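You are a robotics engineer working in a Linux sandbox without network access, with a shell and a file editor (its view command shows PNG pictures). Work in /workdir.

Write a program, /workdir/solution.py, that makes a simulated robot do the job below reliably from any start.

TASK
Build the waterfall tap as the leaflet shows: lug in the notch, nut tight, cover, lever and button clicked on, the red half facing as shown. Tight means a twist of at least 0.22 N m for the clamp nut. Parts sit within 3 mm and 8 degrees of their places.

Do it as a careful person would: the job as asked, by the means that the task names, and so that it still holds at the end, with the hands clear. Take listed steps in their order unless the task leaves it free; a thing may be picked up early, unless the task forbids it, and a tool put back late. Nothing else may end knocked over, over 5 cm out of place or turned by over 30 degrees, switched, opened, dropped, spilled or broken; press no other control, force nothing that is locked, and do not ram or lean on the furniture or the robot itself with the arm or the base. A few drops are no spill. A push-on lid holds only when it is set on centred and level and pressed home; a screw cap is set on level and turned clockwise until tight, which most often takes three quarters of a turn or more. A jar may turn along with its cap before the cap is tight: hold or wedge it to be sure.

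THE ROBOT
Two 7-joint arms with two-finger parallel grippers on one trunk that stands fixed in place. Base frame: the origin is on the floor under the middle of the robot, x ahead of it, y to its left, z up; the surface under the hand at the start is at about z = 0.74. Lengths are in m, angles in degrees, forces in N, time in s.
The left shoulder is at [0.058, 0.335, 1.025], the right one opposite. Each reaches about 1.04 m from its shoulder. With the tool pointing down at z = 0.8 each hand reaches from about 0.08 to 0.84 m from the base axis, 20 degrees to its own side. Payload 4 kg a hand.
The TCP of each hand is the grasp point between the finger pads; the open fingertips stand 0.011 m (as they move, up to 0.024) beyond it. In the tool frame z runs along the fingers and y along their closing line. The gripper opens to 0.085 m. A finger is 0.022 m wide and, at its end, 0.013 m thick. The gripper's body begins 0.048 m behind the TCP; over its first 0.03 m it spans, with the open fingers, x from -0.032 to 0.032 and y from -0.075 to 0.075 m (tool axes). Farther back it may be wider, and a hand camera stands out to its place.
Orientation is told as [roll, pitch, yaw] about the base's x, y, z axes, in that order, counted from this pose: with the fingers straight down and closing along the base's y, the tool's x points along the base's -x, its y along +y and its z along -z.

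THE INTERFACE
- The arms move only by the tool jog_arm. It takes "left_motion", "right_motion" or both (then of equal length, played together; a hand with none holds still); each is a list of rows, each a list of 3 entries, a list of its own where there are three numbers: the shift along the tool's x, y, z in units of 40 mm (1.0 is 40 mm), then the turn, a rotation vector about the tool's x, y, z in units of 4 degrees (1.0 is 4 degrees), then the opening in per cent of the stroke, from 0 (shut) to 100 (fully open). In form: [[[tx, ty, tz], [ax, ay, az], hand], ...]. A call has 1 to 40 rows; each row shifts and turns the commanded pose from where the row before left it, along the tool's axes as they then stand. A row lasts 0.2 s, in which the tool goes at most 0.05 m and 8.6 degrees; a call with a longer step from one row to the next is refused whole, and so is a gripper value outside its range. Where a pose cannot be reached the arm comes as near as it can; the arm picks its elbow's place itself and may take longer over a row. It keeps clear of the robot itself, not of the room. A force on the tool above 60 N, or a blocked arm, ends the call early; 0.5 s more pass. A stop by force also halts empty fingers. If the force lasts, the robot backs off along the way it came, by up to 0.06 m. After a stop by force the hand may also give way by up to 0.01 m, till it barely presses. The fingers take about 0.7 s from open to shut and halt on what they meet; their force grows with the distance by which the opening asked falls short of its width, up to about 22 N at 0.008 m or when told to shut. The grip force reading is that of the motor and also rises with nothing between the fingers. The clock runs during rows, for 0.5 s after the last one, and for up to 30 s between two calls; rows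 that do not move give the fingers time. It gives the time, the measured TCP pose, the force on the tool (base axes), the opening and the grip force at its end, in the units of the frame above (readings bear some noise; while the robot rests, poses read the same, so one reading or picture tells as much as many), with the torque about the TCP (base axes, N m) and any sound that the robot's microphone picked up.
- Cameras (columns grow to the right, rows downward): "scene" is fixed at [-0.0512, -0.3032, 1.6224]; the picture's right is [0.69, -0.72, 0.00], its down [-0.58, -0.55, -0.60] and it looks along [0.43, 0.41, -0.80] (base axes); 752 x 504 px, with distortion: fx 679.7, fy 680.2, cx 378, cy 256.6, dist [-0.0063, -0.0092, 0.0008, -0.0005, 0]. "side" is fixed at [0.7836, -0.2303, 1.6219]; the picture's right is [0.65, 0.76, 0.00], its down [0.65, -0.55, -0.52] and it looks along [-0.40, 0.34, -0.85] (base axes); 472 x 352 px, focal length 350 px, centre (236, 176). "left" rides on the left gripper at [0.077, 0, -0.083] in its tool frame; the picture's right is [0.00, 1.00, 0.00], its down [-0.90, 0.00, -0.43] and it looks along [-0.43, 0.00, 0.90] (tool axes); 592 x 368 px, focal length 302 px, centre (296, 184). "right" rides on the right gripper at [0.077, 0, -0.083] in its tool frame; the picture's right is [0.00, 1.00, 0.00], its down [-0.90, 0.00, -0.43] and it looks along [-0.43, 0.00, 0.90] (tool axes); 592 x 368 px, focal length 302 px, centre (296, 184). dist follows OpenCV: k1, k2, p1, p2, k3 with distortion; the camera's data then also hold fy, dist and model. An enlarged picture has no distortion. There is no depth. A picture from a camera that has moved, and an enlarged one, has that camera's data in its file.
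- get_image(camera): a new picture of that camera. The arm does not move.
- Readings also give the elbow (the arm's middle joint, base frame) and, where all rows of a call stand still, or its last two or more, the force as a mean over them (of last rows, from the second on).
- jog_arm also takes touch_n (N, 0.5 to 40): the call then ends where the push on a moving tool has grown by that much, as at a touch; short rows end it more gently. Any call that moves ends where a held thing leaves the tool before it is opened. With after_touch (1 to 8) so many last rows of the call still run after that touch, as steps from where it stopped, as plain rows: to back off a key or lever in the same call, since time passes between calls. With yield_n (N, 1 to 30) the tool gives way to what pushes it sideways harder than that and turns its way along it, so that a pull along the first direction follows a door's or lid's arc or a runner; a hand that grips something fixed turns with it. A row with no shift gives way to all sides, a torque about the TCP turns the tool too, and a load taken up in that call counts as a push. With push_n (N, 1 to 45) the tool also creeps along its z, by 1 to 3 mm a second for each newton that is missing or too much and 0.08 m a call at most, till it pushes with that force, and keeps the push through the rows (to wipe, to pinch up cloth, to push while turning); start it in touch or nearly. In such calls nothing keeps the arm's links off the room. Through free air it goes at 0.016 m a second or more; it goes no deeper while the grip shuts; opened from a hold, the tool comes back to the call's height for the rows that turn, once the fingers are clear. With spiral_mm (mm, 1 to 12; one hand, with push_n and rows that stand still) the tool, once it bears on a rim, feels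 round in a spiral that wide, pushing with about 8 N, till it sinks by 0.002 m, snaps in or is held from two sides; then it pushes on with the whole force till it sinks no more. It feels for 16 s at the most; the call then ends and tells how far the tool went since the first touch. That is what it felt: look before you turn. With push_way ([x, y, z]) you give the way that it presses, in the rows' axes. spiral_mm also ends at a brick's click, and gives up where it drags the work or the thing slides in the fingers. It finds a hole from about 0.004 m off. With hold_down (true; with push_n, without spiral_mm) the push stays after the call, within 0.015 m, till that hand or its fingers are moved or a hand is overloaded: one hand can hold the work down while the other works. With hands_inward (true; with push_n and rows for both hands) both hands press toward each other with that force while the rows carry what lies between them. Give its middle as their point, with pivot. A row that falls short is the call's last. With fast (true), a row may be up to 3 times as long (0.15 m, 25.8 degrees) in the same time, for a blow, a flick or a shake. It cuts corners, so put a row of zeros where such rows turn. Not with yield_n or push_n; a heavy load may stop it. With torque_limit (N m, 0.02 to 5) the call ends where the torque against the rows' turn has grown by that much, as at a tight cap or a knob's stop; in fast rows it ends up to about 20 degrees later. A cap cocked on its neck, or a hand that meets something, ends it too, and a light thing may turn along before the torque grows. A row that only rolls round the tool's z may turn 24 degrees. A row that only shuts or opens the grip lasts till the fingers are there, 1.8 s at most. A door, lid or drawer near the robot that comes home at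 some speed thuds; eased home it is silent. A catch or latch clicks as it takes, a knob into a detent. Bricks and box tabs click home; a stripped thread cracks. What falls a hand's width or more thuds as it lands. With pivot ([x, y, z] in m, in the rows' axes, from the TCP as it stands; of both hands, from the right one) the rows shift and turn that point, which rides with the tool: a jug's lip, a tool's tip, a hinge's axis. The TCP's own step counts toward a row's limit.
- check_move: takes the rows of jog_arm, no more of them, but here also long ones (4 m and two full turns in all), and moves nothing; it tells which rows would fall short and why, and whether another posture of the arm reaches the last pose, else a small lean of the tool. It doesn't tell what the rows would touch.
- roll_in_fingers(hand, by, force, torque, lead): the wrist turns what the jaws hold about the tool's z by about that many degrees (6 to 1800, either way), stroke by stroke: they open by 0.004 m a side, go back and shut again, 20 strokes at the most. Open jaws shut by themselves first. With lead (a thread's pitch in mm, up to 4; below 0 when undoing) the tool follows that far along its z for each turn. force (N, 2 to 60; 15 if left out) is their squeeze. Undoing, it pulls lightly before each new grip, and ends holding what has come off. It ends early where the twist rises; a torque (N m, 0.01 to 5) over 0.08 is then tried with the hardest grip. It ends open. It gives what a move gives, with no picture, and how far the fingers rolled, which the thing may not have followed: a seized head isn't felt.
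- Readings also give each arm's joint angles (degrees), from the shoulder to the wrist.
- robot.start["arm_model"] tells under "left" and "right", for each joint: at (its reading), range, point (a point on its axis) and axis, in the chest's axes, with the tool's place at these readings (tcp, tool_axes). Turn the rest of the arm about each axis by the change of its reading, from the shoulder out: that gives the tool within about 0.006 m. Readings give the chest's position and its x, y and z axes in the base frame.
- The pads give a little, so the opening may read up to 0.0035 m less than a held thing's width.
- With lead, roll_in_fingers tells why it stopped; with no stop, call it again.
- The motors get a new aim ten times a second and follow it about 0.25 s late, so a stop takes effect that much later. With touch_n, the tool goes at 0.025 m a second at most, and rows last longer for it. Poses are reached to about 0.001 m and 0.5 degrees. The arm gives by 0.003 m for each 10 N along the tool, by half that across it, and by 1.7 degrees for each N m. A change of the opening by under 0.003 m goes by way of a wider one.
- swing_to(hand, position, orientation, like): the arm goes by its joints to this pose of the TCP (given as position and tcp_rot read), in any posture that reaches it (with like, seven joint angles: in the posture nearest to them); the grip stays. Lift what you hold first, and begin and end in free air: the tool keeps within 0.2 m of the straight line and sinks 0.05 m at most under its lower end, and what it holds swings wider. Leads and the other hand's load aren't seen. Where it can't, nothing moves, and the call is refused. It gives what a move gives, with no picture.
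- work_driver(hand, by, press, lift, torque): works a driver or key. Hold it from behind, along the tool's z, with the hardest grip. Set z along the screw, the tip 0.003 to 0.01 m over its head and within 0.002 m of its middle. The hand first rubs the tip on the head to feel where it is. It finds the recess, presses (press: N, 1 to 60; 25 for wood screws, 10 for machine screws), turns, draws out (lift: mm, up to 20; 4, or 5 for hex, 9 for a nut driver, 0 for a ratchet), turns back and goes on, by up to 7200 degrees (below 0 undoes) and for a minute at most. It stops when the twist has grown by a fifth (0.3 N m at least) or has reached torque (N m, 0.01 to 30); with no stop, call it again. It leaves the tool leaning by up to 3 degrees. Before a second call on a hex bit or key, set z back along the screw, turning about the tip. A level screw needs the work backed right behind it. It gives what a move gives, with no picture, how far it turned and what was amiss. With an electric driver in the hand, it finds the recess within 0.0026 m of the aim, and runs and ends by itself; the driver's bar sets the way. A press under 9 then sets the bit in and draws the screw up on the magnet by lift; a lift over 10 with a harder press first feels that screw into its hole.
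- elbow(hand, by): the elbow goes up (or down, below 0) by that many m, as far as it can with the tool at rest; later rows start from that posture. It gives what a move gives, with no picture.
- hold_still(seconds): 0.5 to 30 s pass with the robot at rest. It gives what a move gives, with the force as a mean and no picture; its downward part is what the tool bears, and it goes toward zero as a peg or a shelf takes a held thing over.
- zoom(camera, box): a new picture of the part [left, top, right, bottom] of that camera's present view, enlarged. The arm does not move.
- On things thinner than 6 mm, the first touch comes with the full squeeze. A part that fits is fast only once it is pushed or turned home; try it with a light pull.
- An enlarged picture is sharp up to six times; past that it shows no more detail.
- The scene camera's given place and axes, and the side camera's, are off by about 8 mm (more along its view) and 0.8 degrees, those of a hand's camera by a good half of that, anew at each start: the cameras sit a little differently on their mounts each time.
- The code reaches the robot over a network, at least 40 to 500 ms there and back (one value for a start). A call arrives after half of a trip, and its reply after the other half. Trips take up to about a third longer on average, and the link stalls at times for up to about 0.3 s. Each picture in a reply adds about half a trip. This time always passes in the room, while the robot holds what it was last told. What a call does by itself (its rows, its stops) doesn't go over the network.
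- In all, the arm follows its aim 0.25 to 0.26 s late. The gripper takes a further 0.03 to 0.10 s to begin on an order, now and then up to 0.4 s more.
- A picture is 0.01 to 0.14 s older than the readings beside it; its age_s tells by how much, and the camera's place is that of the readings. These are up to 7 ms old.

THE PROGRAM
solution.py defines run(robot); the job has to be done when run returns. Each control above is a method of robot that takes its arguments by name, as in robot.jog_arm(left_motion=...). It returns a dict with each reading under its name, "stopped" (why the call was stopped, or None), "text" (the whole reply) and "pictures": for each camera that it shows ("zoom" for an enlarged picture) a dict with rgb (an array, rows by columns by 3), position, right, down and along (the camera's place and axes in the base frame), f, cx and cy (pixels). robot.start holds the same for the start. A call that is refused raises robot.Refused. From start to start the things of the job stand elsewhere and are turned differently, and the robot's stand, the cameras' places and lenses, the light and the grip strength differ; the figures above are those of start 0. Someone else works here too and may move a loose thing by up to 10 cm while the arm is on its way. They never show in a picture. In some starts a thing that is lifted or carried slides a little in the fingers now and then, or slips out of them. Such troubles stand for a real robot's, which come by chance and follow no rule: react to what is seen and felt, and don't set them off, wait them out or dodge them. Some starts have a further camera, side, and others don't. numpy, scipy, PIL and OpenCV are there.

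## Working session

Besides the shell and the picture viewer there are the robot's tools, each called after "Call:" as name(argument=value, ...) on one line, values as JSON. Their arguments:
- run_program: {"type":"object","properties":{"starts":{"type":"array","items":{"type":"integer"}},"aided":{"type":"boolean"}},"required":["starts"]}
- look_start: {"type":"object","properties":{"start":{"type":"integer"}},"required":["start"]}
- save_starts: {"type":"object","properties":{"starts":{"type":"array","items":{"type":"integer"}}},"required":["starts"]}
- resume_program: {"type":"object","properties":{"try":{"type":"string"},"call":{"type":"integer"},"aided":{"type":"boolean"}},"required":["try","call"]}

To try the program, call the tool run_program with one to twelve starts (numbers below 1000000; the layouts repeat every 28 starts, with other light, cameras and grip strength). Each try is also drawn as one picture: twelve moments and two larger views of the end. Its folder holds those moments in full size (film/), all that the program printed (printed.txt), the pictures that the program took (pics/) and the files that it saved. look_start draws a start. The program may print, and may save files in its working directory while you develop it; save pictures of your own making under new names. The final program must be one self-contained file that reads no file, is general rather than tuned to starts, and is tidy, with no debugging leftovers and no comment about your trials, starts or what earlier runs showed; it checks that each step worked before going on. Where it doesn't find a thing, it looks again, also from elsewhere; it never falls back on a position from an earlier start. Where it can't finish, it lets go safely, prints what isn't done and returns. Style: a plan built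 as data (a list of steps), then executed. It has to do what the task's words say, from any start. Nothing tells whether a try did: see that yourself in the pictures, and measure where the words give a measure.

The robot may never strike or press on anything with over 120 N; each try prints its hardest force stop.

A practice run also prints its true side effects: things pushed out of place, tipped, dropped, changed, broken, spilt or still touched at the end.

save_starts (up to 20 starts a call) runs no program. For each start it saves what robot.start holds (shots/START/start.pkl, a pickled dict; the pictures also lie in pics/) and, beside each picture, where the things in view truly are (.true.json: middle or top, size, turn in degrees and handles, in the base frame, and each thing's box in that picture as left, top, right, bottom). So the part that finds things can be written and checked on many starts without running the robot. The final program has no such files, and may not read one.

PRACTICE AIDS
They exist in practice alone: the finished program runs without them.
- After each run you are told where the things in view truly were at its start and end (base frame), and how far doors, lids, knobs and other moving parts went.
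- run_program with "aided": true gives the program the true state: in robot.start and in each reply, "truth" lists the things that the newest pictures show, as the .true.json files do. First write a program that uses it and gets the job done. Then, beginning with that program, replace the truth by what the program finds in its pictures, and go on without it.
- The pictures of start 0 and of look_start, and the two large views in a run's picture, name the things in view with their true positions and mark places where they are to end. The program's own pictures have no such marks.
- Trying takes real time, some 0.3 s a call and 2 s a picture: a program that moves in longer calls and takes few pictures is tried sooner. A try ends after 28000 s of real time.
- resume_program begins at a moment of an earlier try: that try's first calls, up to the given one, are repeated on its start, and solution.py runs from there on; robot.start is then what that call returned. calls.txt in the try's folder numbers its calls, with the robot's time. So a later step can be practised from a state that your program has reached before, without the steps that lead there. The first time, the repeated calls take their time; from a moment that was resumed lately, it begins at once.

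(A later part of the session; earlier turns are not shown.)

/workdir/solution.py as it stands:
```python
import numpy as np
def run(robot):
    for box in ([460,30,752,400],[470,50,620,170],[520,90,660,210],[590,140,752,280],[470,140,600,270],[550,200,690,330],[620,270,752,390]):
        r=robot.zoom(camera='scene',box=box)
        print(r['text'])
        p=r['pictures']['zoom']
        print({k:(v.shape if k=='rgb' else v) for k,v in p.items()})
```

Call:
run_program(starts=[7])

```text
start 7: the program ran to its end; ended at 2 s after 7 calls; force stops 0; side effects: none; picture: runs/003_start7/film.png
truly, at the start (base frame, m): flow comb middle [0.39, 0.1, 0.753], turned -109.0 degrees; tap cartridge middle [0.559, 0.337, 0.775], turned -171.0 degrees; pop-up rod middle [0.487, 0.163, 0.79], turned -86.0 degrees; clamp nut middle [0.366, 0.235, 0.748], turned 104.0 degrees; dome cover middle [0.544, 0.022, 0.753], turned 61.0 degrees; mixer lever middle [0.418, -0.112, 0.752], turned -55.0 degrees; red and blue index button middle [0.317, 0.029, 0.747], turned -79.0 degrees; rod stand middle [0.486, 0.164, 0.756], turned -86.0 degrees
truly, at the end (base frame, m): flow comb middle [0.39, 0.1, 0.753], turned -109.0 degrees; tap cartridge middle [0.559, 0.337, 0.775], turned -171.0 degrees; pop-up rod middle [0.487, 0.163, 0.79], turned -86.0 degrees; clamp nut middle [0.366, 0.235, 0.748], turned 104.0 degrees; dome cover middle [0.544, 0.022, 0.753], turned 61.0 degrees; mixer lever middle [0.418, -0.112, 0.752], turned -55.0 degrees; red and blue index button middle [0.317, 0.029, 0.747], turned -79.0 degrees; rod stand middle [0.486, 0.164, 0.756], turned -86.0 degrees
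1.36 times; it has an f, cx and cy of its own
{'position': array([ 0.2824, -0.5218,  1.5809]), 'right': array([ 0.9668, -0.2556,  0.    ]), 'down': array([-0.2028, -0.767 , -0.6087]), 'along': array([ 0.1556,  0.5885, -0.7934]), 'f': 901.4, 'cx': 226.1, 'cy': 308.7, 'age_s': 0.096, 'rgb': (503, 752, 3)}
4.18 times; it has an f, cx and cy of its own
{'position': array([ 0.2824, -0.5218,  1.5809]), 'right': array([ 0.9668, -0.2556,  0.    ]), 'down': array([-0.2028, -0.767 , -0.6087]), 'along': array([ 0.1556,  0.5885, -0.7934]), 'f': 2779.1, 'cx': -323.4, 'cy': 865.3, 'age_s': 0.129, 'rgb': (503, 752, 3)}
4.18 times; it has an f, cx and cy of its own
{'position': array([ 0.2824, -0.5218,  1.5809]), 'right': array([ 0.9668, -0.2556,  0.    ]), 'down': array([-0.2028, -0.767 , -0.6087]), 'along': array([ 0.1556,  0.5885, -0.7934]), 'f': 2779.1, 'cx': -511.8, 'cy': 698.0, 'age_s': 0.075, 'rgb': (503, 752, 3)}
3.58 times; it has an f, cx and cy of its own
{'position': array([ 0.2824, -0.5218,  1.5809]), 'right': array([ 0.9668, -0.2556,  0.    ]), 'down': array([-0.2028, -0.767 , -0.6087]), 'along': array([ 0.1556,  0.5885, -0.7934]), 'f': 2382.5, 'cx': -637.8, 'cy': 419.7, 'age_s': 0.098, 'rgb': (503, 752, 3)}
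3.87 times; it has an f, cx and cy of its own
{'position': array([ 0.2824, -0.5218,  1.5809]), 'right': array([ 0.9668, -0.2556,  0.    ]), 'down': array([-0.2028, -0.767 , -0.6087]), 'along': array([ 0.1556,  0.5885, -0.7934]), 'f': 2572.1, 'cx': -232.0, 'cy': 451.6, 'age_s': 0.092, 'rgb': (503, 752, 3)}
3.87 times; it has an f, cx and cy of its own
{'position': array([ 0.2824, -0.5218,  1.5809]), 'right': array([ 0.9668, -0.2556,  0.    ]), 'down': array([-0.2028, -0.767 , -0.6087]), 'along': array([ 0.1556,  0.5885, -0.7934]), 'f': 2572.1, 'cx': -561.7, 'cy': 219.5, 'age_s': 0.105, 'rgb': (503, 752, 3)}
4.18 times; it has an f, cx and cy of its own
{'position': array([ 0.2824, -0.5218,  1.5809]), 'right': array([ 0.9668, -0.2556,  0.    ]), 'down': array([-0.2028, -0.767 , -0.6087]), 'along': array([ 0.1556,  0.5885, -0.7934]), 'f': 2782.9, 'cx': -871.3, 'cy': -55.5, 'age_s': 0.108, 'rgb': (503, 752, 3)}
```

```bash
cd /workdir; ls -R runs/003_start7; cat runs/003_start7/calls.txt; python3 - <<'E'
from PIL import Image
import glob
fs=sorted(glob.glob('runs/003_start7/pics/*zoom*.png'))
print(fs)
M=Image.new('RGB',(752*2,504*3))
for j,f in enumerate(fs[1:7]): M.paste(Image.open(f),((j%2)*752,(j//2)*504))
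M.save('v/a.png')
E
```

```text
runs/003_start7:
calls.txt
film
film.png
pics
printed.txt
solution.py

runs/003_start7/film:
00_0s.png
01_0s.png
02_0s.png
03_0s.png
04_0s.png
05_0s.png
06_2s.png
07_2s.png
08_2s.png
09_2s.png
10_2s.png
11_2s.png

runs/003_start7/pics:
000_left.json
000_left.png
000_right.json
000_right.png
000_scene.json
000_scene.png
000_side.json
000_side.png
001_zoom.json
001_zoom.png
002_zoom.json
002_zoom.png
003_zoom.json
003_zoom.png
004_zoom.json
004_zoom.png
005_zoom.json
005_zoom.png
006_zoom.json
006_zoom.png
007_zoom.json
007_zoom.png
1 0.2 s zoom
2 0.5 s zoom
3 0.8 s zoom
4 1.0 s zoom
5 1.3 s zoom
6 1.6 s zoom
7 1.9 s zoom
['runs/003_start7/pics/001_zoom.png', 'runs/003_start7/pics/002_zoom.png', 'runs/003_start7/pics/003_zoom.png', 'runs/003_start7/pics/004_zoom.png', 'runs/003_start7/pics/005_zoom.png', 'runs/003_start7/pics/006_zoom.png', 'runs/003_start7/pics/007_zoom.png']
```

View /workdir/v/a.png

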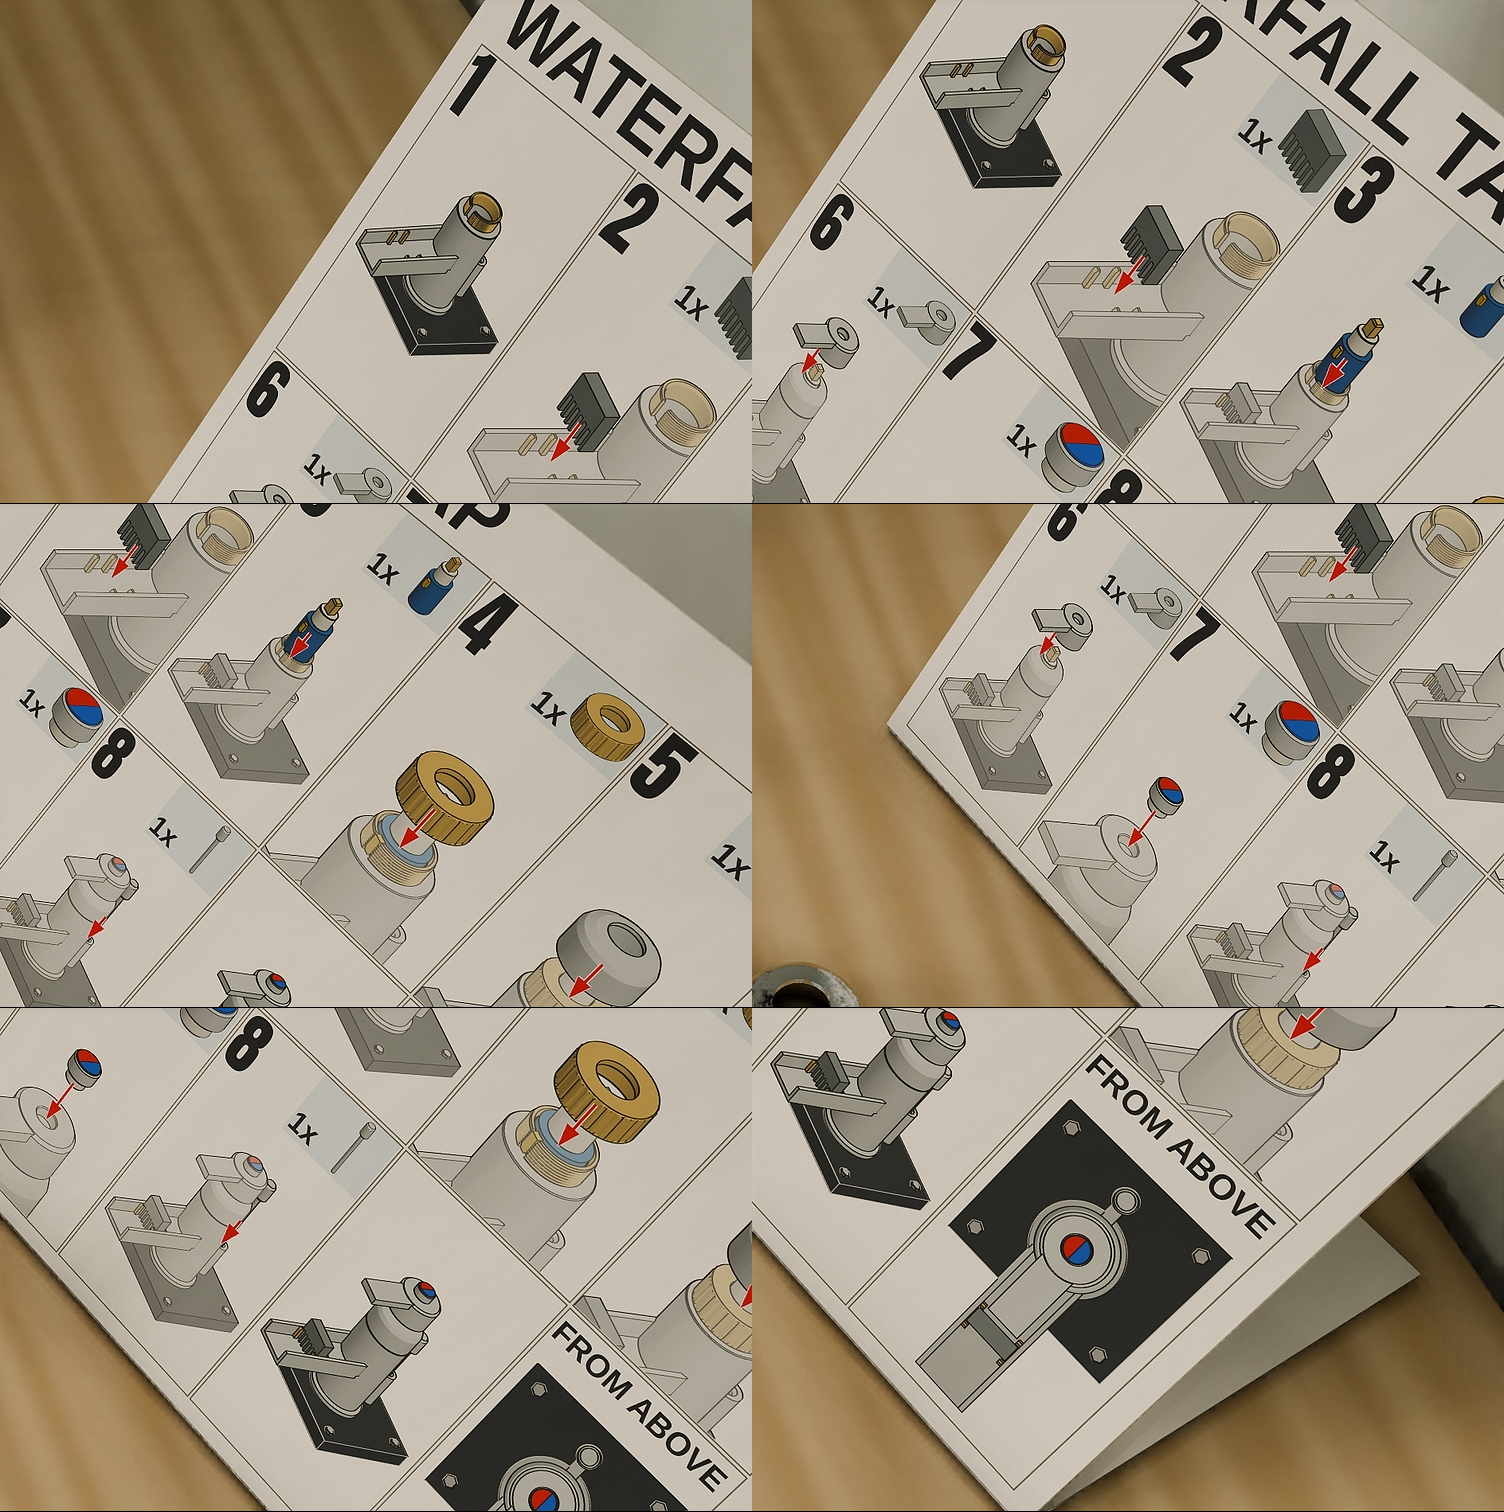

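View /workdir/runs/003_start7/film.png

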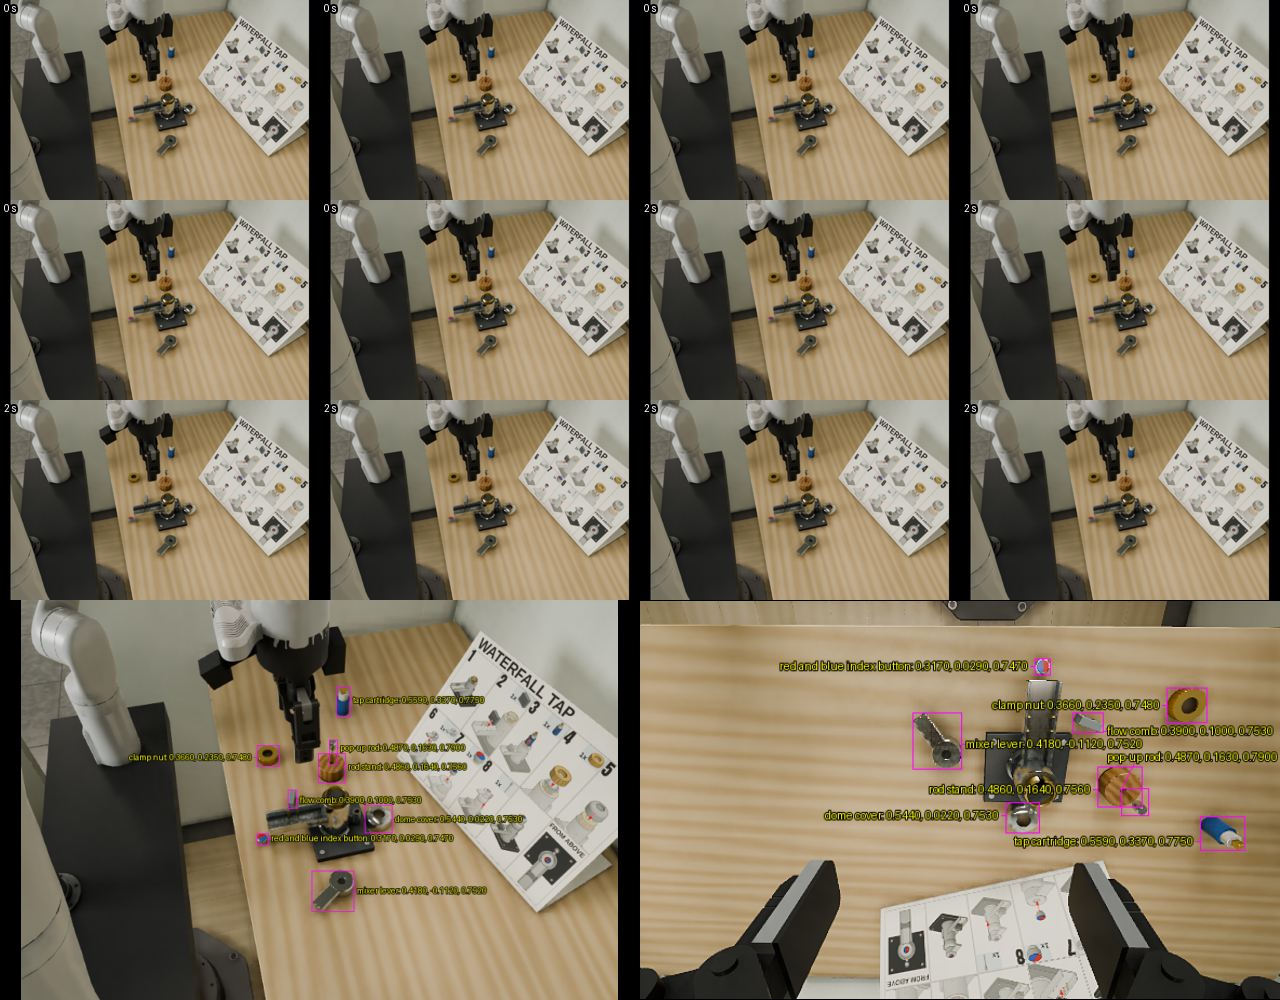

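```bash
cd /workdir; mkdir -p dev; cat > dev/base.py <<'E'
import numpy as np, cv2, pickle, time
from scipy.spatial.transform import Rotation as Rot
R0=np.diag([-1.,1.,-1.])
def rpy2R(rpy): return Rot.from_euler('xyz',rpy,degrees=True).as_matrix()@R0
def R2rpy(R): return Rot.from_matrix(R@R0).as_euler('xyz',degrees=True)
def down(yaw,pitch=0): return rpy2R([0,pitch,yaw])
CAMP=np.array([0.077,0,-0.083])
class Bot:
    def __init__(s,robot):
        s.r=robot; s.last=robot.start; s.open={h:100*min(1,s.last[h+'_grip_width']/0.085) for h in('left','right')}; s.log=[]
    def take(s,r):
        if 'left_position' in r or 'right_position' in r: s.last={**s.last,**r}
        return r
    def pose(s,h): return np.array(s.last[h+'_position']),rpy2R(s.last[h+'_tcp_rot'])
    def rows(s,h,p,R,step=0.045,ang=8,frm=None,n=None):
        p0,Ra=frm or s.pose(h)
        rv=Rot.from_matrix(Ra.T@R).as_rotvec()
        n=n or max(1,int(np.ceil(max(np.linalg.norm(p-p0)/step,np.degrees(np.linalg.norm(rv))/ang))))
        out=[]
        for i in range(n):
            Ri=Ra@Rot.from_rotvec(rv*i/n).as_matrix()
            out.append([list(map(float,Ri.T@(p-p0)/n/0.04)),list(map(float,np.degrees(rv)/n/4)),float(s.open[h])])
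        return out
    def jog(s,h,rows,**k):
        return s.take(s.r.jog_arm(**{h+'_motion':rows},**k))
    def go(s,h,p,R,step=0.045,ang=8,**k):
        rows=s.rows(h,np.array(p,float),R,step,ang)
        for i in range(0,len(rows),40): r=s.jog(h,rows[i:i+40],**k)
        return r
    def grip(s,h,pct,n=1):
        s.open[h]=pct
        return s.jog(h,[[[0,0,0],[0,0,0],float(pct)]]*n)
    def brief(s,h,tag=''):
        l=s.last
        print(tag,'t',l['time_s'],l[h+'_position'],l[h+'_tcp_rot'],'F',l[h+'_wrist_force'],'T',l[h+'_ft_torque'],'w',l[h+'_grip_width'],l[h+'_finger_force'],'q',l[h+'_joint angles'],'stop',l.get('stopped'))
    def zoom_at(s,h,P,z=4,name=None):
        p,R=s.pose(h)
        c=p+R@CAMP; ax=R@np.array([[0,1,0],[-0.9026,0,-0.4306],[-0.4306,0,0.9026]]).T
        q=ax.T@(np.array(P)-c); u=296+301.5*q[0]/q[2]; v=184+301.5*q[1]/q[2]
        w,hh=296/z,184/z
        u=np.clip(u,w,592-w); v=np.clip(v,hh,368-hh)
        r=s.r.zoom(camera=h,box=[int(round(u-w)),int(round(v-hh)),int(round(u+w)),int(round(v+hh))])
        pic=r['pictures']['zoom']
        s.log.append(dict(name=name,hand=h,pic={k:v for k,v in pic.items() if k!='rgb'},pose=(p,R),read={k:v for k,v in s.last.items() if k not in('pictures','text','truth')}))
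        return pic
    def save(s): pickle.dump(s.log,open('log.pkl','wb'))
E
cat dev/base.py > solution.py; cat >> solution.py <<'E'
def run(robot):
    b=Bot(robot)
    T={t['name']:t for t in robot.start['truth']} if isinstance(robot.start['truth'],list) else robot.start['truth']
    print(T)
    h='left'
    r=b.go('right',[0.35,-0.35,1.07],down(0)); print(r['text']); print(r.keys(), r['pictures'].keys())
    tap=np.array([0.465,0.035,0.83])
    t0=time.time()
    r=b.go(h,[0.465+0.06,0.035,0.98],down(0)); b.brief(h)
    robot.get_image(camera=h)
    b.zoom_at(h,tap-[0.03,0,0],2.2)
    b.zoom_at(h,tap,5)
    r=b.go(h,[0.465,0.035,0.92],down(0)); b.brief(h)
    robot.get_image(camera=h)
    b.zoom_at(h,tap,4)
    b.zoom_at(h,tap-[0.07,0,0.02],3)
    for n in ['flow comb','tap cartridge','pop-up rod','clamp nut','dome cover']:
        c=np.array(T[n]['centre'])
        b.go(h,[c[0],c[1],0.92],down(0)); b.brief(h)
        b.zoom_at(h,c,4 if n=='pop-up rod' else 6)
    b.go(h,[0.4,0.3,1.0],down(0))
    h='right'
    for n in ['mixer lever','red and blue index button']:
        c=np.array(T[n]['centre'])
        b.go(h,[c[0],c[1],0.92],down(0)); b.brief(h)
        b.zoom_at(h,c,3 if n=='mixer lever' else 6)
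    print(time.time()-t0)
    b.save()
E
```

```text
(no output)
```

Call:
run_program(starts=[0], aided=true)

```text
start 0: the program ran to its end; ended at 31 s after 24 calls; force stops 0; side effects: none; picture: runs/004_start0/film.png
truly, at the start (base frame, m): flow comb middle [0.295, 0.2, 0.753], turned 92.0 degrees; tap cartridge middle [0.467, 0.247, 0.775], turned -143.0 degrees; pop-up rod middle [0.356, 0.142, 0.79], turned -96.0 degrees; clamp nut middle [0.461, 0.133, 0.748], turned 142.0 degrees; dome cover middle [0.345, -0.045, 0.753], turned -2.0 degrees; mixer lever middle [0.366, -0.18, 0.752], turned -74.0 degrees; red and blue index button middle [0.589, -0.237, 0.747], turned 7.0 degrees; rod stand middle [0.356, 0.143, 0.756], turned -96.0 degrees; leaflet middle [0.719, 0.07, 0.873], turned -96.0 degrees
truly, at the end (base frame, m): flow comb middle [0.295, 0.2, 0.753], turned 92.0 degrees; tap cartridge middle [0.467, 0.247, 0.775], turned -143.0 degrees; pop-up rod middle [0.356, 0.142, 0.79], turned -96.0 degrees; clamp nut middle [0.461, 0.133, 0.748], turned 142.0 degrees; dome cover middle [0.345, -0.045, 0.753], turned -2.0 degrees; mixer lever middle [0.366, -0.18, 0.752], turned -74.0 degrees; red and blue index button middle [0.589, -0.237, 0.747], turned 7.0 degrees; rod stand middle [0.356, 0.143, 0.756], turned -96.0 degrees; leaflet middle [0.719, 0.07, 0.873], turned -96.0 degrees
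.0
left_joint angles: [-20.9, 21.5, -62.4, 86.7, 19.1, 83.3, 138.0]
left_elbow: [0.1954, 0.3868, 1.4201]
right_position: [0.3474, -0.3506, 1.0694]
right_tcp_rot: [0.0, 0.1, 0.0]
right_wrist_force: [-0.5, -0.2, 0.3]
right_ft_torque: [0.0, -0.01, 0.0]
right_grip_width: 0.0852
right_finger_force: 0.1
right_joint angles: [-94.5, 9.3, -98.7, 103.2, 9.4, 78.5, 173.7]
right_elbow: [0.0417, -0.3911, 1.4388]
right joints allow a turn about the tool's z of: [360.0, -70.0]
chest position: [-0.0001, 0.0001, 1.0246]
chest axes: [[1.0, 0.0, 0.0], [0.0, 1.0, 0.0], [0.0, 0.0, 1.0]]
dict_keys(['stopped', 'text', 'time_s', 'left_position', 'left_tcp_rot', 'left_wrist_force', 'left_ft_torque', 'left_grip_width', 'left_finger_force', 'left_joint angles', 'left_elbow', 'right_position', 'right_tcp_rot', 'right_wrist_force', 'right_ft_torque', 'right_grip_width', 'right_finger_force', 'right_joint angles', 'right_elbow', "right joints allow a turn about the tool's z of", 'chest position', 'chest axes', 'truth', 'pictures']) dict_keys([])
 t 5.7 [0.5229, 0.0345, 0.981] [0.1, 0.1, 0.0] F [-0.4, 0.1, -0.2] T [-0.04, 0.0, -0.02] w 0.0853 0.0 q [8.9, 44.3, -50.5, 67.3, 33.0, 82.4, 125.2] stop None
 t 8.9 [0.4641, 0.034, 0.9213] [0.0, -0.1, 0.0] F [-1.0, -0.3, 0.4] T [0.05, 0.01, -0.01] w 0.0853 0.0 q [7.9, 41.9, -50.4, 85.1, 33.6, 68.8, 116.7] stop None
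 t 12.9 [0.2963, 0.2051, 0.9177] [0.0, -0.1, 0.0] F [0.2, 0.6, 0.0] T [0.01, 0.02, -0.02] w 0.0853 0.0 q [-30.4, 15.4, -68.3, 126.8, 19.3, 48.9, 130.0] stop None
 t 15.3 [0.4692, 0.2461, 0.9196] [0.0, 0.1, 0.0] F [-0.9, 0.2, 0.2] T [-0.01, -0.02, 0.03] w 0.0853 0.1 q [-25.3, 34.3, -56.0, 101.6, 31.9, 61.7, 138.1] stop None
 t 17.6 [0.355, 0.1385, 0.9162] [0.2, -0.2, 0.0] F [0.6, 0.3, 0.0] T [-0.07, 0.0, -0.03] w 0.0853 0.0 q [-9.8, 26.5, -58.2, 113.7, 27.9, 55.1, 117.5] stop None
 t 19.8 [0.46, 0.132, 0.9229] [-0.2, 0.3, 0.0] F [0.7, -0.1, 0.0] T [0.0, -0.04, -0.02] w 0.0853 0.0 q [-7.6, 36.7, -53.8, 95.8, 31.9, 64.4, 124.9] stop None
 t 22.2 [0.3456, -0.0457, 0.9207] [0.0, 0.1, 0.1] F [-0.1, 0.1, 0.4] T [-0.03, 0.03, -0.03] w 0.0853 0.1 q [22.3, 38.6, -50.5, 91.1, 31.8, 65.7, 99.8] stop None
 t 27.7 [0.3701, -0.1799, 0.9219] [-0.3, 0.4, -0.1] F [0.3, 0.1, -0.6] T [0.03, 0.04, 0.02] w 0.0852 0.0 q [-18.4, 25.6, -59.5, 113.9, 26.6, 56.0, 125.6] stop None
 t 30.4 [0.5878, -0.2357, 0.9194] [0.4, -0.2, 0.0] F [-0.2, 1.3, -0.6] T [-0.05, 0.01, 0.03] w 0.0852 0.0 q [-16.0, 46.3, -50.6, 77.5, 35.6, 72.2, 143.9] stop None
29.075258255004883
```

```bash
cd /workdir; cat > dev/mont.py <<'E'
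import sys,glob
from PIL import Image, ImageDraw
def mont(fs,out,cols=3,scale=1.0,label=True):
    ims=[Image.open(f).convert('RGB') for f in fs]
    w=int(max(i.size[0] for i in ims)*scale);h=int(max(i.size[1] for i in ims)*scale)
    rows=(len(ims)+cols-1)//cols
    M=Image.new('RGB',(w*cols,h*rows))
    for j,(i,f) in enumerate(zip(ims,fs)):
        if scale!=1: i=i.resize((int(i.size[0]*scale),int(i.size[1]*scale)),Image.LANCZOS)
        if label: ImageDraw.Draw(i).text((3,3),'/'.join(f.split('/')[-3:]).replace('/pics','').replace('.png',''),fill=(255,0,0))
        M.paste(i,((j%cols)*w,(j//cols)*h))
    M.save(out)
if __name__=='__main__':
    out=sys.argv[1]; cols=int(sys.argv[2]); sc=float(sys.argv[3]); mont(sys.argv[4:],out,cols,sc)
E
ls runs/004_start0 runs/004_start0/pics; head -c 1500 runs/004_start0/printed.txt | tail -c 300; cat runs/004_start0/pics/002_zoom.json; python3 dev/mont.py v/a.png 3 1 $(ls runs/004_start0/pics/*.png | grep -v /000_ | head -12)
```

```text
runs/004_start0:
calls.txt
film
film.png
log.pkl
pics
printed.txt
solution.py

runs/004_start0/pics:
000_left.json
000_left.png
000_right.json
000_right.png
000_scene.json
000_scene.png
000_side.json
000_side.png
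004_left.json
004_left.png
005_zoom.json
005_zoom.png
006_zoom.json
006_zoom.png
008_left.json
008_left.png
009_zoom.json
009_zoom.png
010_zoom.json
010_zoom.png
013_zoom.json
013_zoom.png
015_zoom.json
015_zoom.png
017_zoom.json
017_zoom.png
020_zoom.json
020_zoom.png
022_zoom.json
022_zoom.png
026_zoom.json
026_zoom.png
028_zoom.json
028_zoom.png
054, 0.054, 0.032], 'yaw': -96.0, 'tilt': 0, 'foot_top_z': [0.74, 0.772]}, 'leaflet': {'name': 'leaflet', 'centre': [0.719, 0.07, 0.873], 'size': [0.42, 0.193, 0.265], 'yaw': -96.0, 'tilt': 0, 'foot_top_z': [0.74, 1.005]}}
time_s: 3.6
left_position: [0.4243, 0.1775, 1.0741]
left_tcp_rot: [0.0, 0.0, cat: runs/004_start0/pics/002_zoom.json: No such file or directory
```

View /workdir/v/a.png

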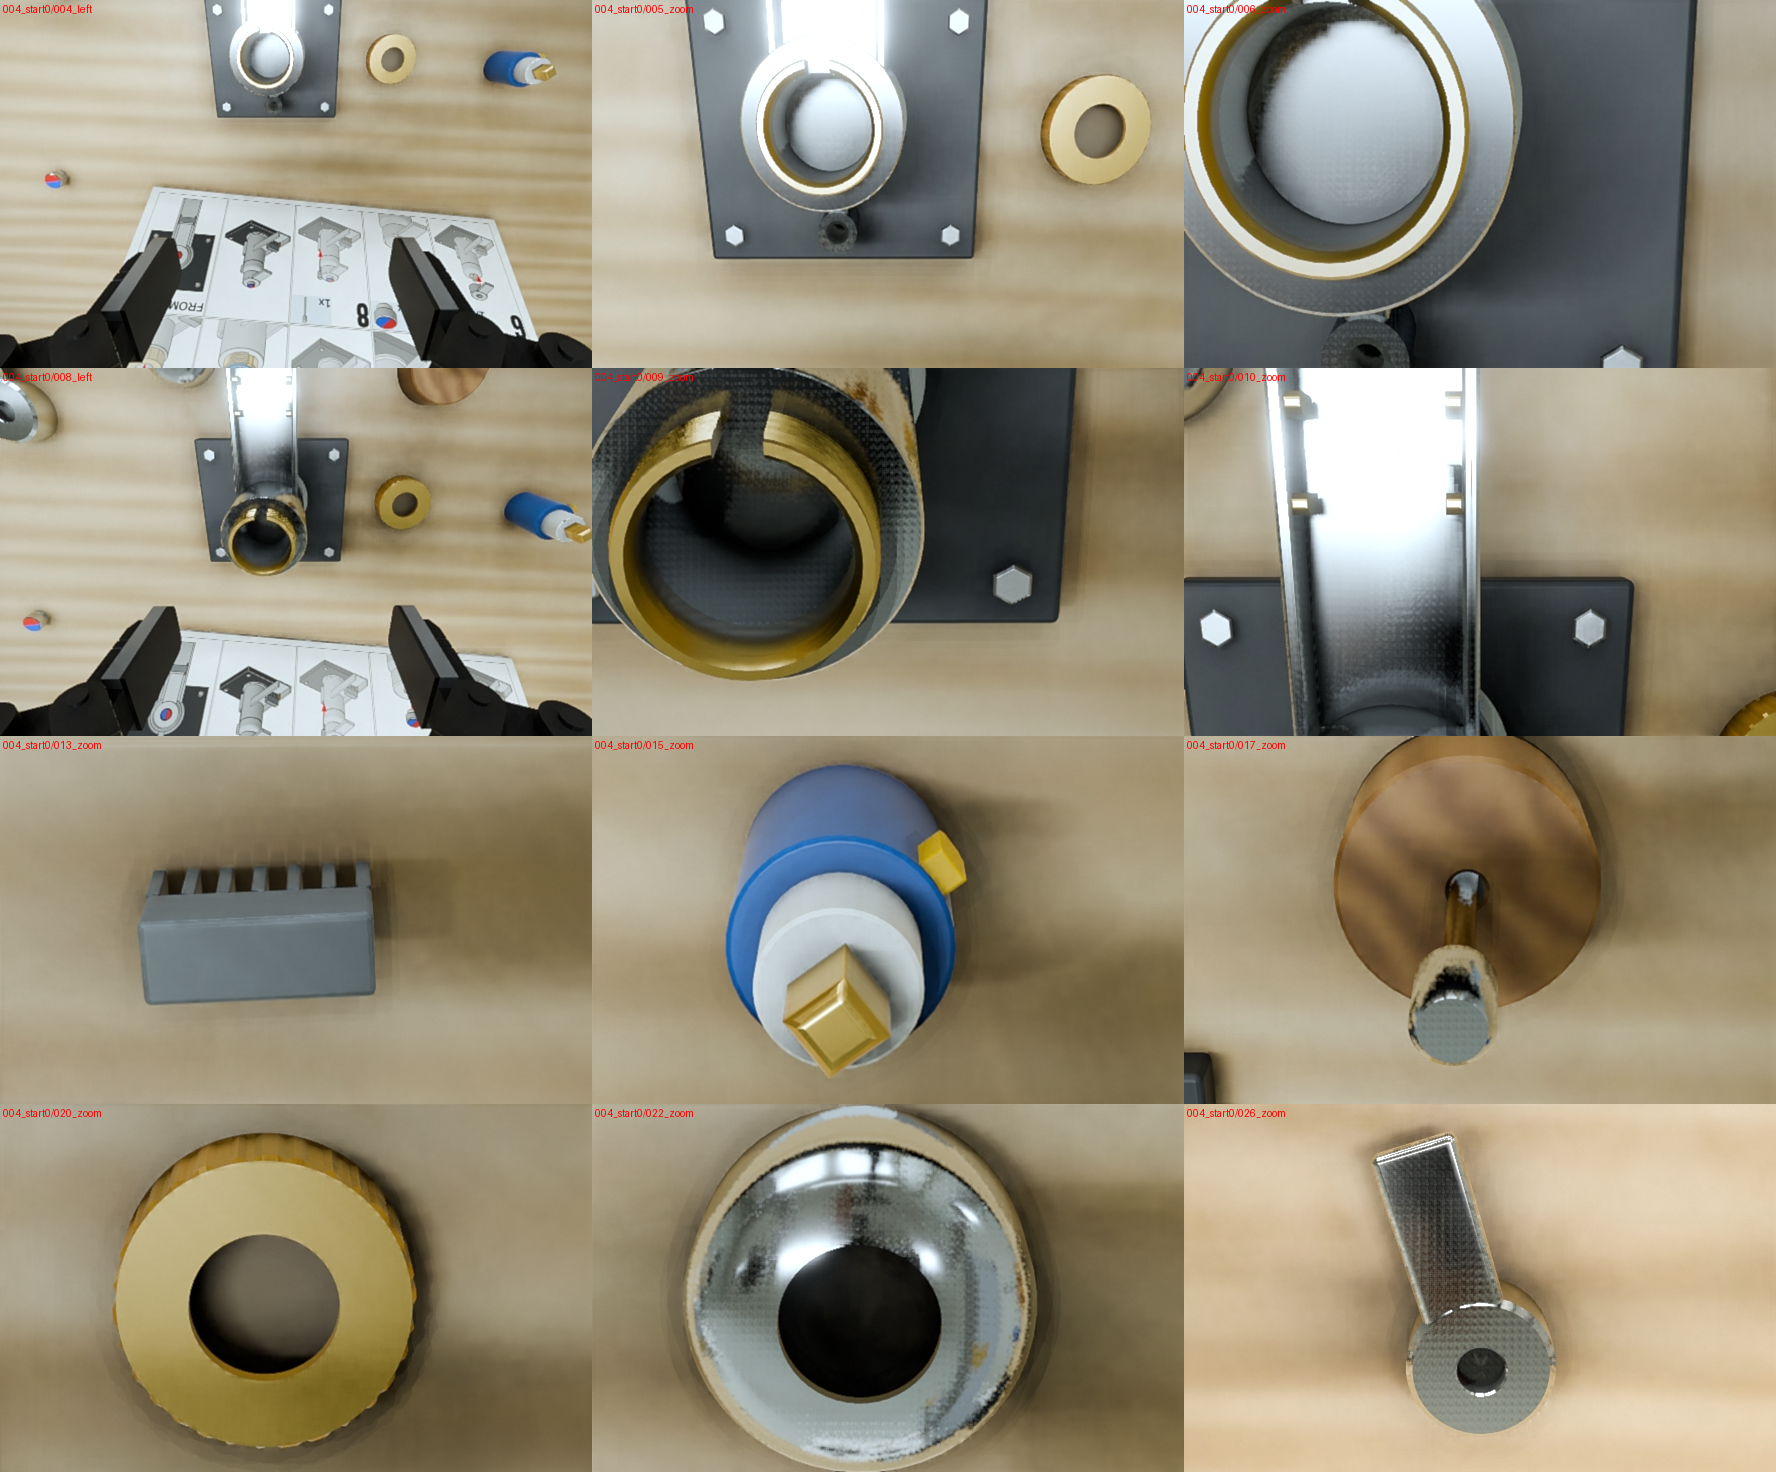

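```bash
cd /workdir; cat dev/base.py > solution.py; cat >> solution.py <<'E'
def run(robot):
    b=Bot(robot)
    h='left'
    r=b.go('right',[0.35,-0.4,1.07],down(0))
    def go(p,R,**k):
        r=b.go(h,p,R,**k); print('aim',np.round(p,4),np.round(R2rpy(R),1)); b.brief(h,'a')
        b.take(robot.hold_still(seconds=0.5)); b.brief(h,'b')
        print(r.get("left joints allow a turn about the tool's z of"))
    go([0.465,0.035,1.0],down(0))
    go([0.3,0.2,0.95],down(0))
    b.take(robot.hold_still(seconds=2)); b.brief(h,'c')
    b.jog(h,[[[0,0,0],[0,0,0],100]]); b.brief(h,'zero row')
    go([0.3,0.2,0.95],down(0))
    go([0.3,0.2,0.95],down(0))
    for i in range(3):
        b.jog(h,[[[0,0,0.025],[0,0,0],100]]); b.brief(h,'1mm')
    go([0.465,0.035,1.0],down(0),step=0.02)
    go([0.465,0.035,1.0],down(90))
    go([0.465,0.035,1.0],down(170))
    go([0.465,0.035,1.0],down(90))
    go([0.465,0.035,1.0],down(0))
    go([0.465,0.035,1.0],down(-90))
    go([0.465,0.035,1.0],down(-170))
    print(robot.check_move(left_motion=[[[0,0,0],[0,0,90],100]]))
    print(robot.check_move(left_motion=[[[0,0,0],[0,0,-90],100]]))
    print(robot.check_move(left_motion=[[[1,0,0],[0,0,0],100]]))
    print(robot.check_move(left_motion=[[[20,0,0],[0,0,0],100]]))
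E
```

```text
(no output)
```

Call:
run_program(starts=[0])

```text
start 0: the program ran to its end; ended at 56 s after 32 calls; force stops 0; side effects: none; picture: runs/005_start0/film.png
truly, at the start (base frame, m): flow comb middle [0.295, 0.2, 0.753], turned 92.0 degrees; tap cartridge middle [0.467, 0.247, 0.775], turned -143.0 degrees; pop-up rod middle [0.356, 0.142, 0.79], turned -96.0 degrees; clamp nut middle [0.461, 0.133, 0.748], turned 142.0 degrees; dome cover middle [0.345, -0.045, 0.753], turned -2.0 degrees; mixer lever middle [0.366, -0.18, 0.752], turned -74.0 degrees; red and blue index button middle [0.589, -0.237, 0.747], turned 7.0 degrees; rod stand middle [0.356, 0.143, 0.756], turned -96.0 degrees; leaflet middle [0.719, 0.07, 0.873], turned -96.0 degrees
truly, at the end (base frame, m): flow comb middle [0.295, 0.2, 0.753], turned 92.0 degrees; tap cartridge middle [0.467, 0.247, 0.775], turned -143.0 degrees; pop-up rod middle [0.356, 0.142, 0.79], turned -96.0 degrees; clamp nut middle [0.461, 0.133, 0.748], turned 142.0 degrees; dome cover middle [0.345, -0.045, 0.753], turned -2.0 degrees; mixer lever middle [0.366, -0.18, 0.752], turned -74.0 degrees; red and blue index button middle [0.589, -0.237, 0.747], turned 7.0 degrees; rod stand middle [0.356, 0.143, 0.756], turned -96.0 degrees; leaflet middle [0.719, 0.07, 0.873], turned -96.0 degrees
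[0.465 0.035 1.   ] [ 0.  0. 90.]
a t 40.8 [0.4647, 0.0343, 0.9997] [-0.4, 0.0, 90.1] F [0.6, 0.9, -0.1] T [0.02, 0.03, -0.01] w 0.0853 0.2 q [17.7, 31.5, -31.3, 77.2, 16.6, 75.5, 40.6] stop None
b t 42.2 [0.4647, 0.0341, 0.9997] [-0.3, 0.0, 90.3] F [0.2, -0.2, 0.2] T [0.0, -0.03, 0.03] w 0.0853 0.0 q [17.8, 31.5, -31.2, 77.2, 16.5, 75.5, 40.4] stop None
[170.0, -280.0]
aim [0.465 0.035 1.   ] [0. 0. 0.]
a t 45.5 [0.4657, 0.0366, 0.9997] [-0.1, 0.0, -0.1] F [0.4, -1.5, 0.6] T [0.0, -0.01, -0.01] w 0.0853 0.0 q [7.3, 37.6, -52.7, 76.6, 29.5, 79.9, 121.0] stop None
b t 46.9 [0.4655, 0.0366, 0.9999] [0.0, 0.0, -0.1] F [-0.5, -0.2, 0.0] T [0.0, -0.02, 0.01] w 0.0853 0.0 q [7.3, 37.6, -52.7, 76.6, 29.5, 79.9, 121.0] stop None
[80.0, -330.0]
aim [0.465 0.035 1.   ] [  0.   0. -90.]
a t 50.4 [0.465, 0.0349, 0.9996] [0.0, 0.1, -83.7] F [-0.5, -1.0, 0.4] T [-0.03, 0.0, 0.01] w 0.0853 0.0 q [4.6, 71.8, -114.1, 76.3, 76.2, 116.8, 175.6] stop None
b t 51.8 [0.4642, 0.0345, 0.9997] [0.1, 0.1, -83.7] F [0.6, 0.3, 0.4] T [-0.01, 0.01, -0.01] w 0.0853 0.2 q [4.9, 72.2, -114.9, 76.4, 76.9, 117.5, 175.2] stop None
[0.0, -360.0]
aim [0.465 0.035 1.   ] [   0.    0. -170.]
a t 52.8 [0.4643, 0.0345, 0.9998] [0.1, 0.1, -84.2] F [0.1, -0.2, 0.1] T [-0.01, 0.02, 0.0] w 0.0853 0.1 q [4.9, 72.2, -114.9, 76.4, 76.9, 117.6, 175.7] stop None
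b t 54.2 [0.4643, 0.0345, 0.9998] [0.1, 0.1, -84.2] F [-0.5, -0.2, 0.0] T [-0.01, -0.01, -0.01] w 0.0853 0.1 q [4.9, 72.2, -114.9, 76.4, 76.9, 117.6, 175.7] stop None
[0.0, -360.0]
{'stopped': None, 'text': 'left hand would fall short: row 1 (row 1: joint 6, 7 at its end (1 is at the shoulder); short by 0.001 m and 359.0 degrees; another posture of the arm reaches the last pose)', 'left hand would fall short': 'row 1 (row 1: joint 6, 7 at its end (1 is at the shoulder); short by 0.001 m and 359.0 degrees; another posture of the arm reaches the last pose)', 'pictures': {}}
{'stopped': None, 'text': 'every row is in reach', 'every row is in reach': '', 'pictures': {}}
{'stopped': None, 'text': 'every row is in reach', 'every row is in reach': '', 'pictures': {}}
{'stopped': None, 'text': 'left hand would fall short: row 1 (row 1: joint 6, 7 at its end (1 is at the shoulder); short by 0.651 m and 0.0 degrees; another posture of the arm reaches the last pose)', 'left hand would fall short': 'row 1 (row 1: joint 6, 7 at its end (1 is at the shoulder); short by 0.651 m and 0.0 degrees; another posture of the arm reaches the last pose)', 'pictures': {}}
```

```bash
cd /workdir; cat runs/005_start0/printed.txt
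```

```text
aim [0.465 0.035 1.   ] [0. 0. 0.]
a t 5.4 [0.464, 0.0358, 1.003] [0.0, 0.0, 0.0] F [-0.3, -0.1, -0.5] T [0.0, -0.01, -0.01] w 0.0853 0.0 q [7.2, 37.5, -53.3, 76.4, 29.7, 80.4, 120.6] stop None
b t 6.8 [0.4639, 0.0357, 1.0027] [0.0, 0.0, 0.0] F [0.3, 0.0, 0.0] T [0.04, 0.01, -0.01] w 0.0853 0.0 q [7.3, 37.5, -53.3, 76.4, 29.7, 80.4, 120.6] stop None
[80.0, -330.0]
aim [0.3  0.2  0.95] [0. 0. 0.]
a t 9.6 [0.3043, 0.1988, 0.9478] [0.0, 0.0, 0.0] F [0.0, 0.4, -0.1] T [0.0, 0.01, -0.01] w 0.0853 0.0 q [-32.8, 12.0, -69.1, 121.7, 13.7, 54.7, 136.2] stop None
b t 11.0 [0.3039, 0.1985, 0.9478] [0.0, 0.0, 0.0] F [-0.7, 0.1, -1.1] T [-0.01, 0.05, -0.02] w 0.0853 0.1 q [-32.8, 11.9, -69.1, 121.8, 13.7, 54.7, 136.1] stop None
[110.0, -320.0]
c t 13.8 [0.3039, 0.1985, 0.9478] [0.0, 0.0, 0.0] F [0.3, -0.2, -0.1] T [0.03, 0.01, -0.01] w 0.0853 0.1 q [-32.8, 11.9, -69.1, 121.8, 13.7, 54.7, 136.1] stop None
zero row t 14.9 [0.3039, 0.1985, 0.9478] [0.0, 0.0, 0.0] F [0.8, 0.0, -0.2] T [-0.02, 0.03, -0.01] w 0.0853 0.1 q [-32.8, 11.9, -69.1, 121.8, 13.7, 54.7, 136.1] stop None
aim [0.3  0.2  0.95] [0. 0. 0.]
a t 16.0 [0.2996, 0.1997, 0.9496] [0.0, 0.0, 0.0] F [-0.8, 0.1, 0.4] T [-0.02, -0.03, 0.0] w 0.0853 0.1 q [-34.4, 10.7, -70.1, 122.2, 12.4, 54.8, 137.5] stop None
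b t 17.5 [0.2996, 0.1996, 0.9496] [0.0, 0.0, 0.0] F [0.0, 0.2, -0.2] T [0.01, 0.02, -0.02] w 0.0853 0.1 q [-34.4, 10.7, -70.1, 122.2, 12.4, 54.8, 137.5] stop None
[120.0, -320.0]
aim [0.3  0.2  0.95] [0. 0. 0.]
a t 18.6 [0.2991, 0.2003, 0.9495] [0.0, 0.0, 0.0] F [-0.5, 0.2, 0.2] T [0.0, -0.02, -0.02] w 0.0853 0.0 q [-34.8, 10.5, -70.3, 122.3, 12.2, 54.7, 137.8] stop None
b t 20.0 [0.299, 0.2003, 0.9495] [0.0, 0.0, 0.0] F [0.1, -0.6, 0.5] T [0.01, 0.02, 0.0] w 0.0853 0.1 q [-34.8, 10.5, -70.3, 122.3, 12.2, 54.7, 137.8] stop None
[120.0, -320.0]
1mm t 21.0 [0.2986, 0.2009, 0.9488] [0.0, 0.0, 0.0] F [0.1, 0.7, 0.3] T [-0.01, 0.04, 0.0] w 0.0853 0.1 q [-34.9, 10.5, -70.3, 122.5, 12.2, 54.5, 137.8] stop None
1mm t 22.1 [0.2985, 0.2005, 0.9481] [0.0, 0.0, -0.1] F [-0.2, -0.2, -0.4] T [0.0, 0.01, -0.01] w 0.0853 0.0 q [-34.5, 10.7, -70.1, 122.6, 12.4, 54.4, 137.5] stop None
1mm t 23.2 [0.298, 0.2015, 0.947] [0.0, 0.0, 0.0] F [0.1, 0.3, -0.1] T [-0.02, 0.01, 0.01] w 0.0853 0.1 q [-34.7, 10.6, -70.1, 122.8, 12.4, 54.1, 137.6] stop None
aim [0.465 0.035 1.   ] [0. 0. 0.]
a t 27.5 [0.4658, 0.0352, 1.0004] [0.0, 0.0, 0.0] F [0.5, 0.7, -0.3] T [-0.02, -0.06, -0.01] w 0.0853 0.2 q [7.3, 37.8, -53.1, 76.3, 29.8, 80.2, 120.6] stop None
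b t 28.8 [0.4658, 0.0352, 1.0004] [0.0, 0.0, 0.0] F [0.0, -0.8, -0.1] T [-0.01, -0.02, 0.02] w 0.0853 0.1 q [7.4, 37.8, -53.1, 76.3, 29.8, 80.2, 120.7] stop None
[80.0, -330.0]
aim [0.465 0.035 1.   ] [ 0.  0. 90.]
a t 32.1 [0.463, 0.0354, 1.0008] [0.0, 0.1, 90.2] F [-0.6, 0.2, 0.5] T [0.01, -0.01, -0.01] w 0.0853 0.1 q [18.0, 31.3, -30.5, 77.2, 15.7, 75.7, 41.1] stop None
b t 33.5 [0.4629, 0.0355, 1.0007] [0.0, 0.1, 90.0] F [1.1, 0.5, 0.2] T [-0.01, 0.02, 0.03] w 0.0853 0.1 q [18.0, 31.3, -30.5, 77.3, 15.7, 75.7, 41.3] stop None
[170.0, -240.0]
aim [0.465 0.035 1.   ] [  0.   0. 170.]
a t 36.6 [0.4652, 0.0351, 0.9998] [-0.1, -0.2, 169.8] F [0.0, 0.3, 0.0] T [-0.01, 0.01, -0.02] w 0.0853 0.1 q [29.1, 29.0, -11.2, 77.2, 5.6, 74.6, -30.3] stop None
b t 37.9 [0.4651, 0.0352, 0.9998] [-0.1, -0.2, 169.7] F [-0.8, 0.0, -0.9] T [-0.01, -0.01, -0.02] w 0.0853 0.0 q [29.1, 29.0, -11.3, 77.2, 5.7, 74.6, -30.2] stop None
[250.0, -160.0]
aim [0.465 0.035 1.   ] [ 0.  0. 90.]
a t 40.8 [0.4647, 0.0343, 0.9997] [-0.4, 0.0, 90.1] F [0.6, 0.9, -0.1] T [0.02, 0.03, -0.01] w 0.0853 0.2 q [17.7, 31.5, -31.3, 77.2, 16.6, 75.5, 40.6] stop None
b t 42.2 [0.4647, 0.0341, 0.9997] [-0.3, 0.0, 90.3] F [0.2, -0.2, 0.2] T [0.0, -0.03, 0.03] w 0.0853 0.0 q [17.8, 31.5, -31.2, 77.2, 16.5, 75.5, 40.4] stop None
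[170.0, -280.0]
aim [0.465 0.035 1.   ] [0. 0. 0.]
a t 45.5 [0.4657, 0.0366, 0.9997] [-0.1, 0.0, -0.1] F [0.4, -1.5, 0.6] T [0.0, -0.01, -0.01] w 0.0853 0.0 q [7.3, 37.6, -52.7, 76.6, 29.5, 79.9, 121.0] stop None
b t 46.9 [0.4655, 0.0366, 0.9999] [0.0, 0.0, -0.1] F [-0.5, -0.2, 0.0] T [0.0, -0.02, 0.01] w 0.0853 0.0 q [7.3, 37.6, -52.7, 76.6, 29.5, 79.9, 121.0] stop None
[80.0, -330.0]
aim [0.465 0.035 1.   ] [  0.   0. -90.]
a t 50.4 [0.465, 0.0349, 0.9996] [0.0, 0.1, -83.7] F [-0.5, -1.0, 0.4] T [-0.03, 0.0, 0.01] w 0.0853 0.0 q [4.6, 71.8, -114.1, 76.3, 76.2, 116.8, 175.6] stop None
b t 51.8 [0.4642, 0.0345, 0.9997] [0.1, 0.1, -83.7] F [0.6, 0.3, 0.4] T [-0.01, 0.01, -0.01] w 0.0853 0.2 q [4.9, 72.2, -114.9, 76.4, 76.9, 117.5, 175.2] stop None
[0.0, -360.0]
aim [0.465 0.035 1.   ] [   0.    0. -170.]
a t 52.8 [0.4643, 0.0345, 0.9998] [0.1, 0.1, -84.2] F [0.1, -0.2, 0.1] T [-0.01, 0.02, 0.0] w 0.0853 0.1 q [4.9, 72.2, -114.9, 76.4, 76.9, 117.6, 175.7] stop None
b t 54.2 [0.4643, 0.0345, 0.9998] [0.1, 0.1, -84.2] F [-0.5, -0.2, 0.0] T [-0.01, -0.01, -0.01] w 0.0853 0.1 q [4.9, 72.2, -114.9, 76.4, 76.9, 117.6, 175.7] stop None
[0.0, -360.0]
{'stopped': None, 'text': 'left hand would fall short: row 1 (row 1: joint 6, 7 at its end (1 is at the shoulder); short by 0.001 m and 359.0 degrees; another posture of the arm reaches the last pose)', 'left hand would fall short': 'row 1 (row 1: joint 6, 7 at its end (1 is at the shoulder); short by 0.001 m and 359.0 degrees; another posture of the arm reaches the last pose)', 'pictures': {}}
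{'stopped': None, 'text': 'every row is in reach', 'every row is in reach': '', 'pictures': {}}
{'stopped': None, 'text': 'every row is in reach', 'every row is in reach': '', 'pictures': {}}
{'stopped': None, 'text': 'left hand would fall short: row 1 (row 1: joint 6, 7 at its end (1 is at the shoulder); short by 0.651 m and 0.0 degrees; another posture of the arm reaches the last pose)', 'left hand would fall short': 'row 1 (row 1: joint 6, 7 at its end (1 is at the shoulder); short by 0.651 m and 0.0 degrees; another posture of the arm reaches the last pose)', 'pictures': {}}
```

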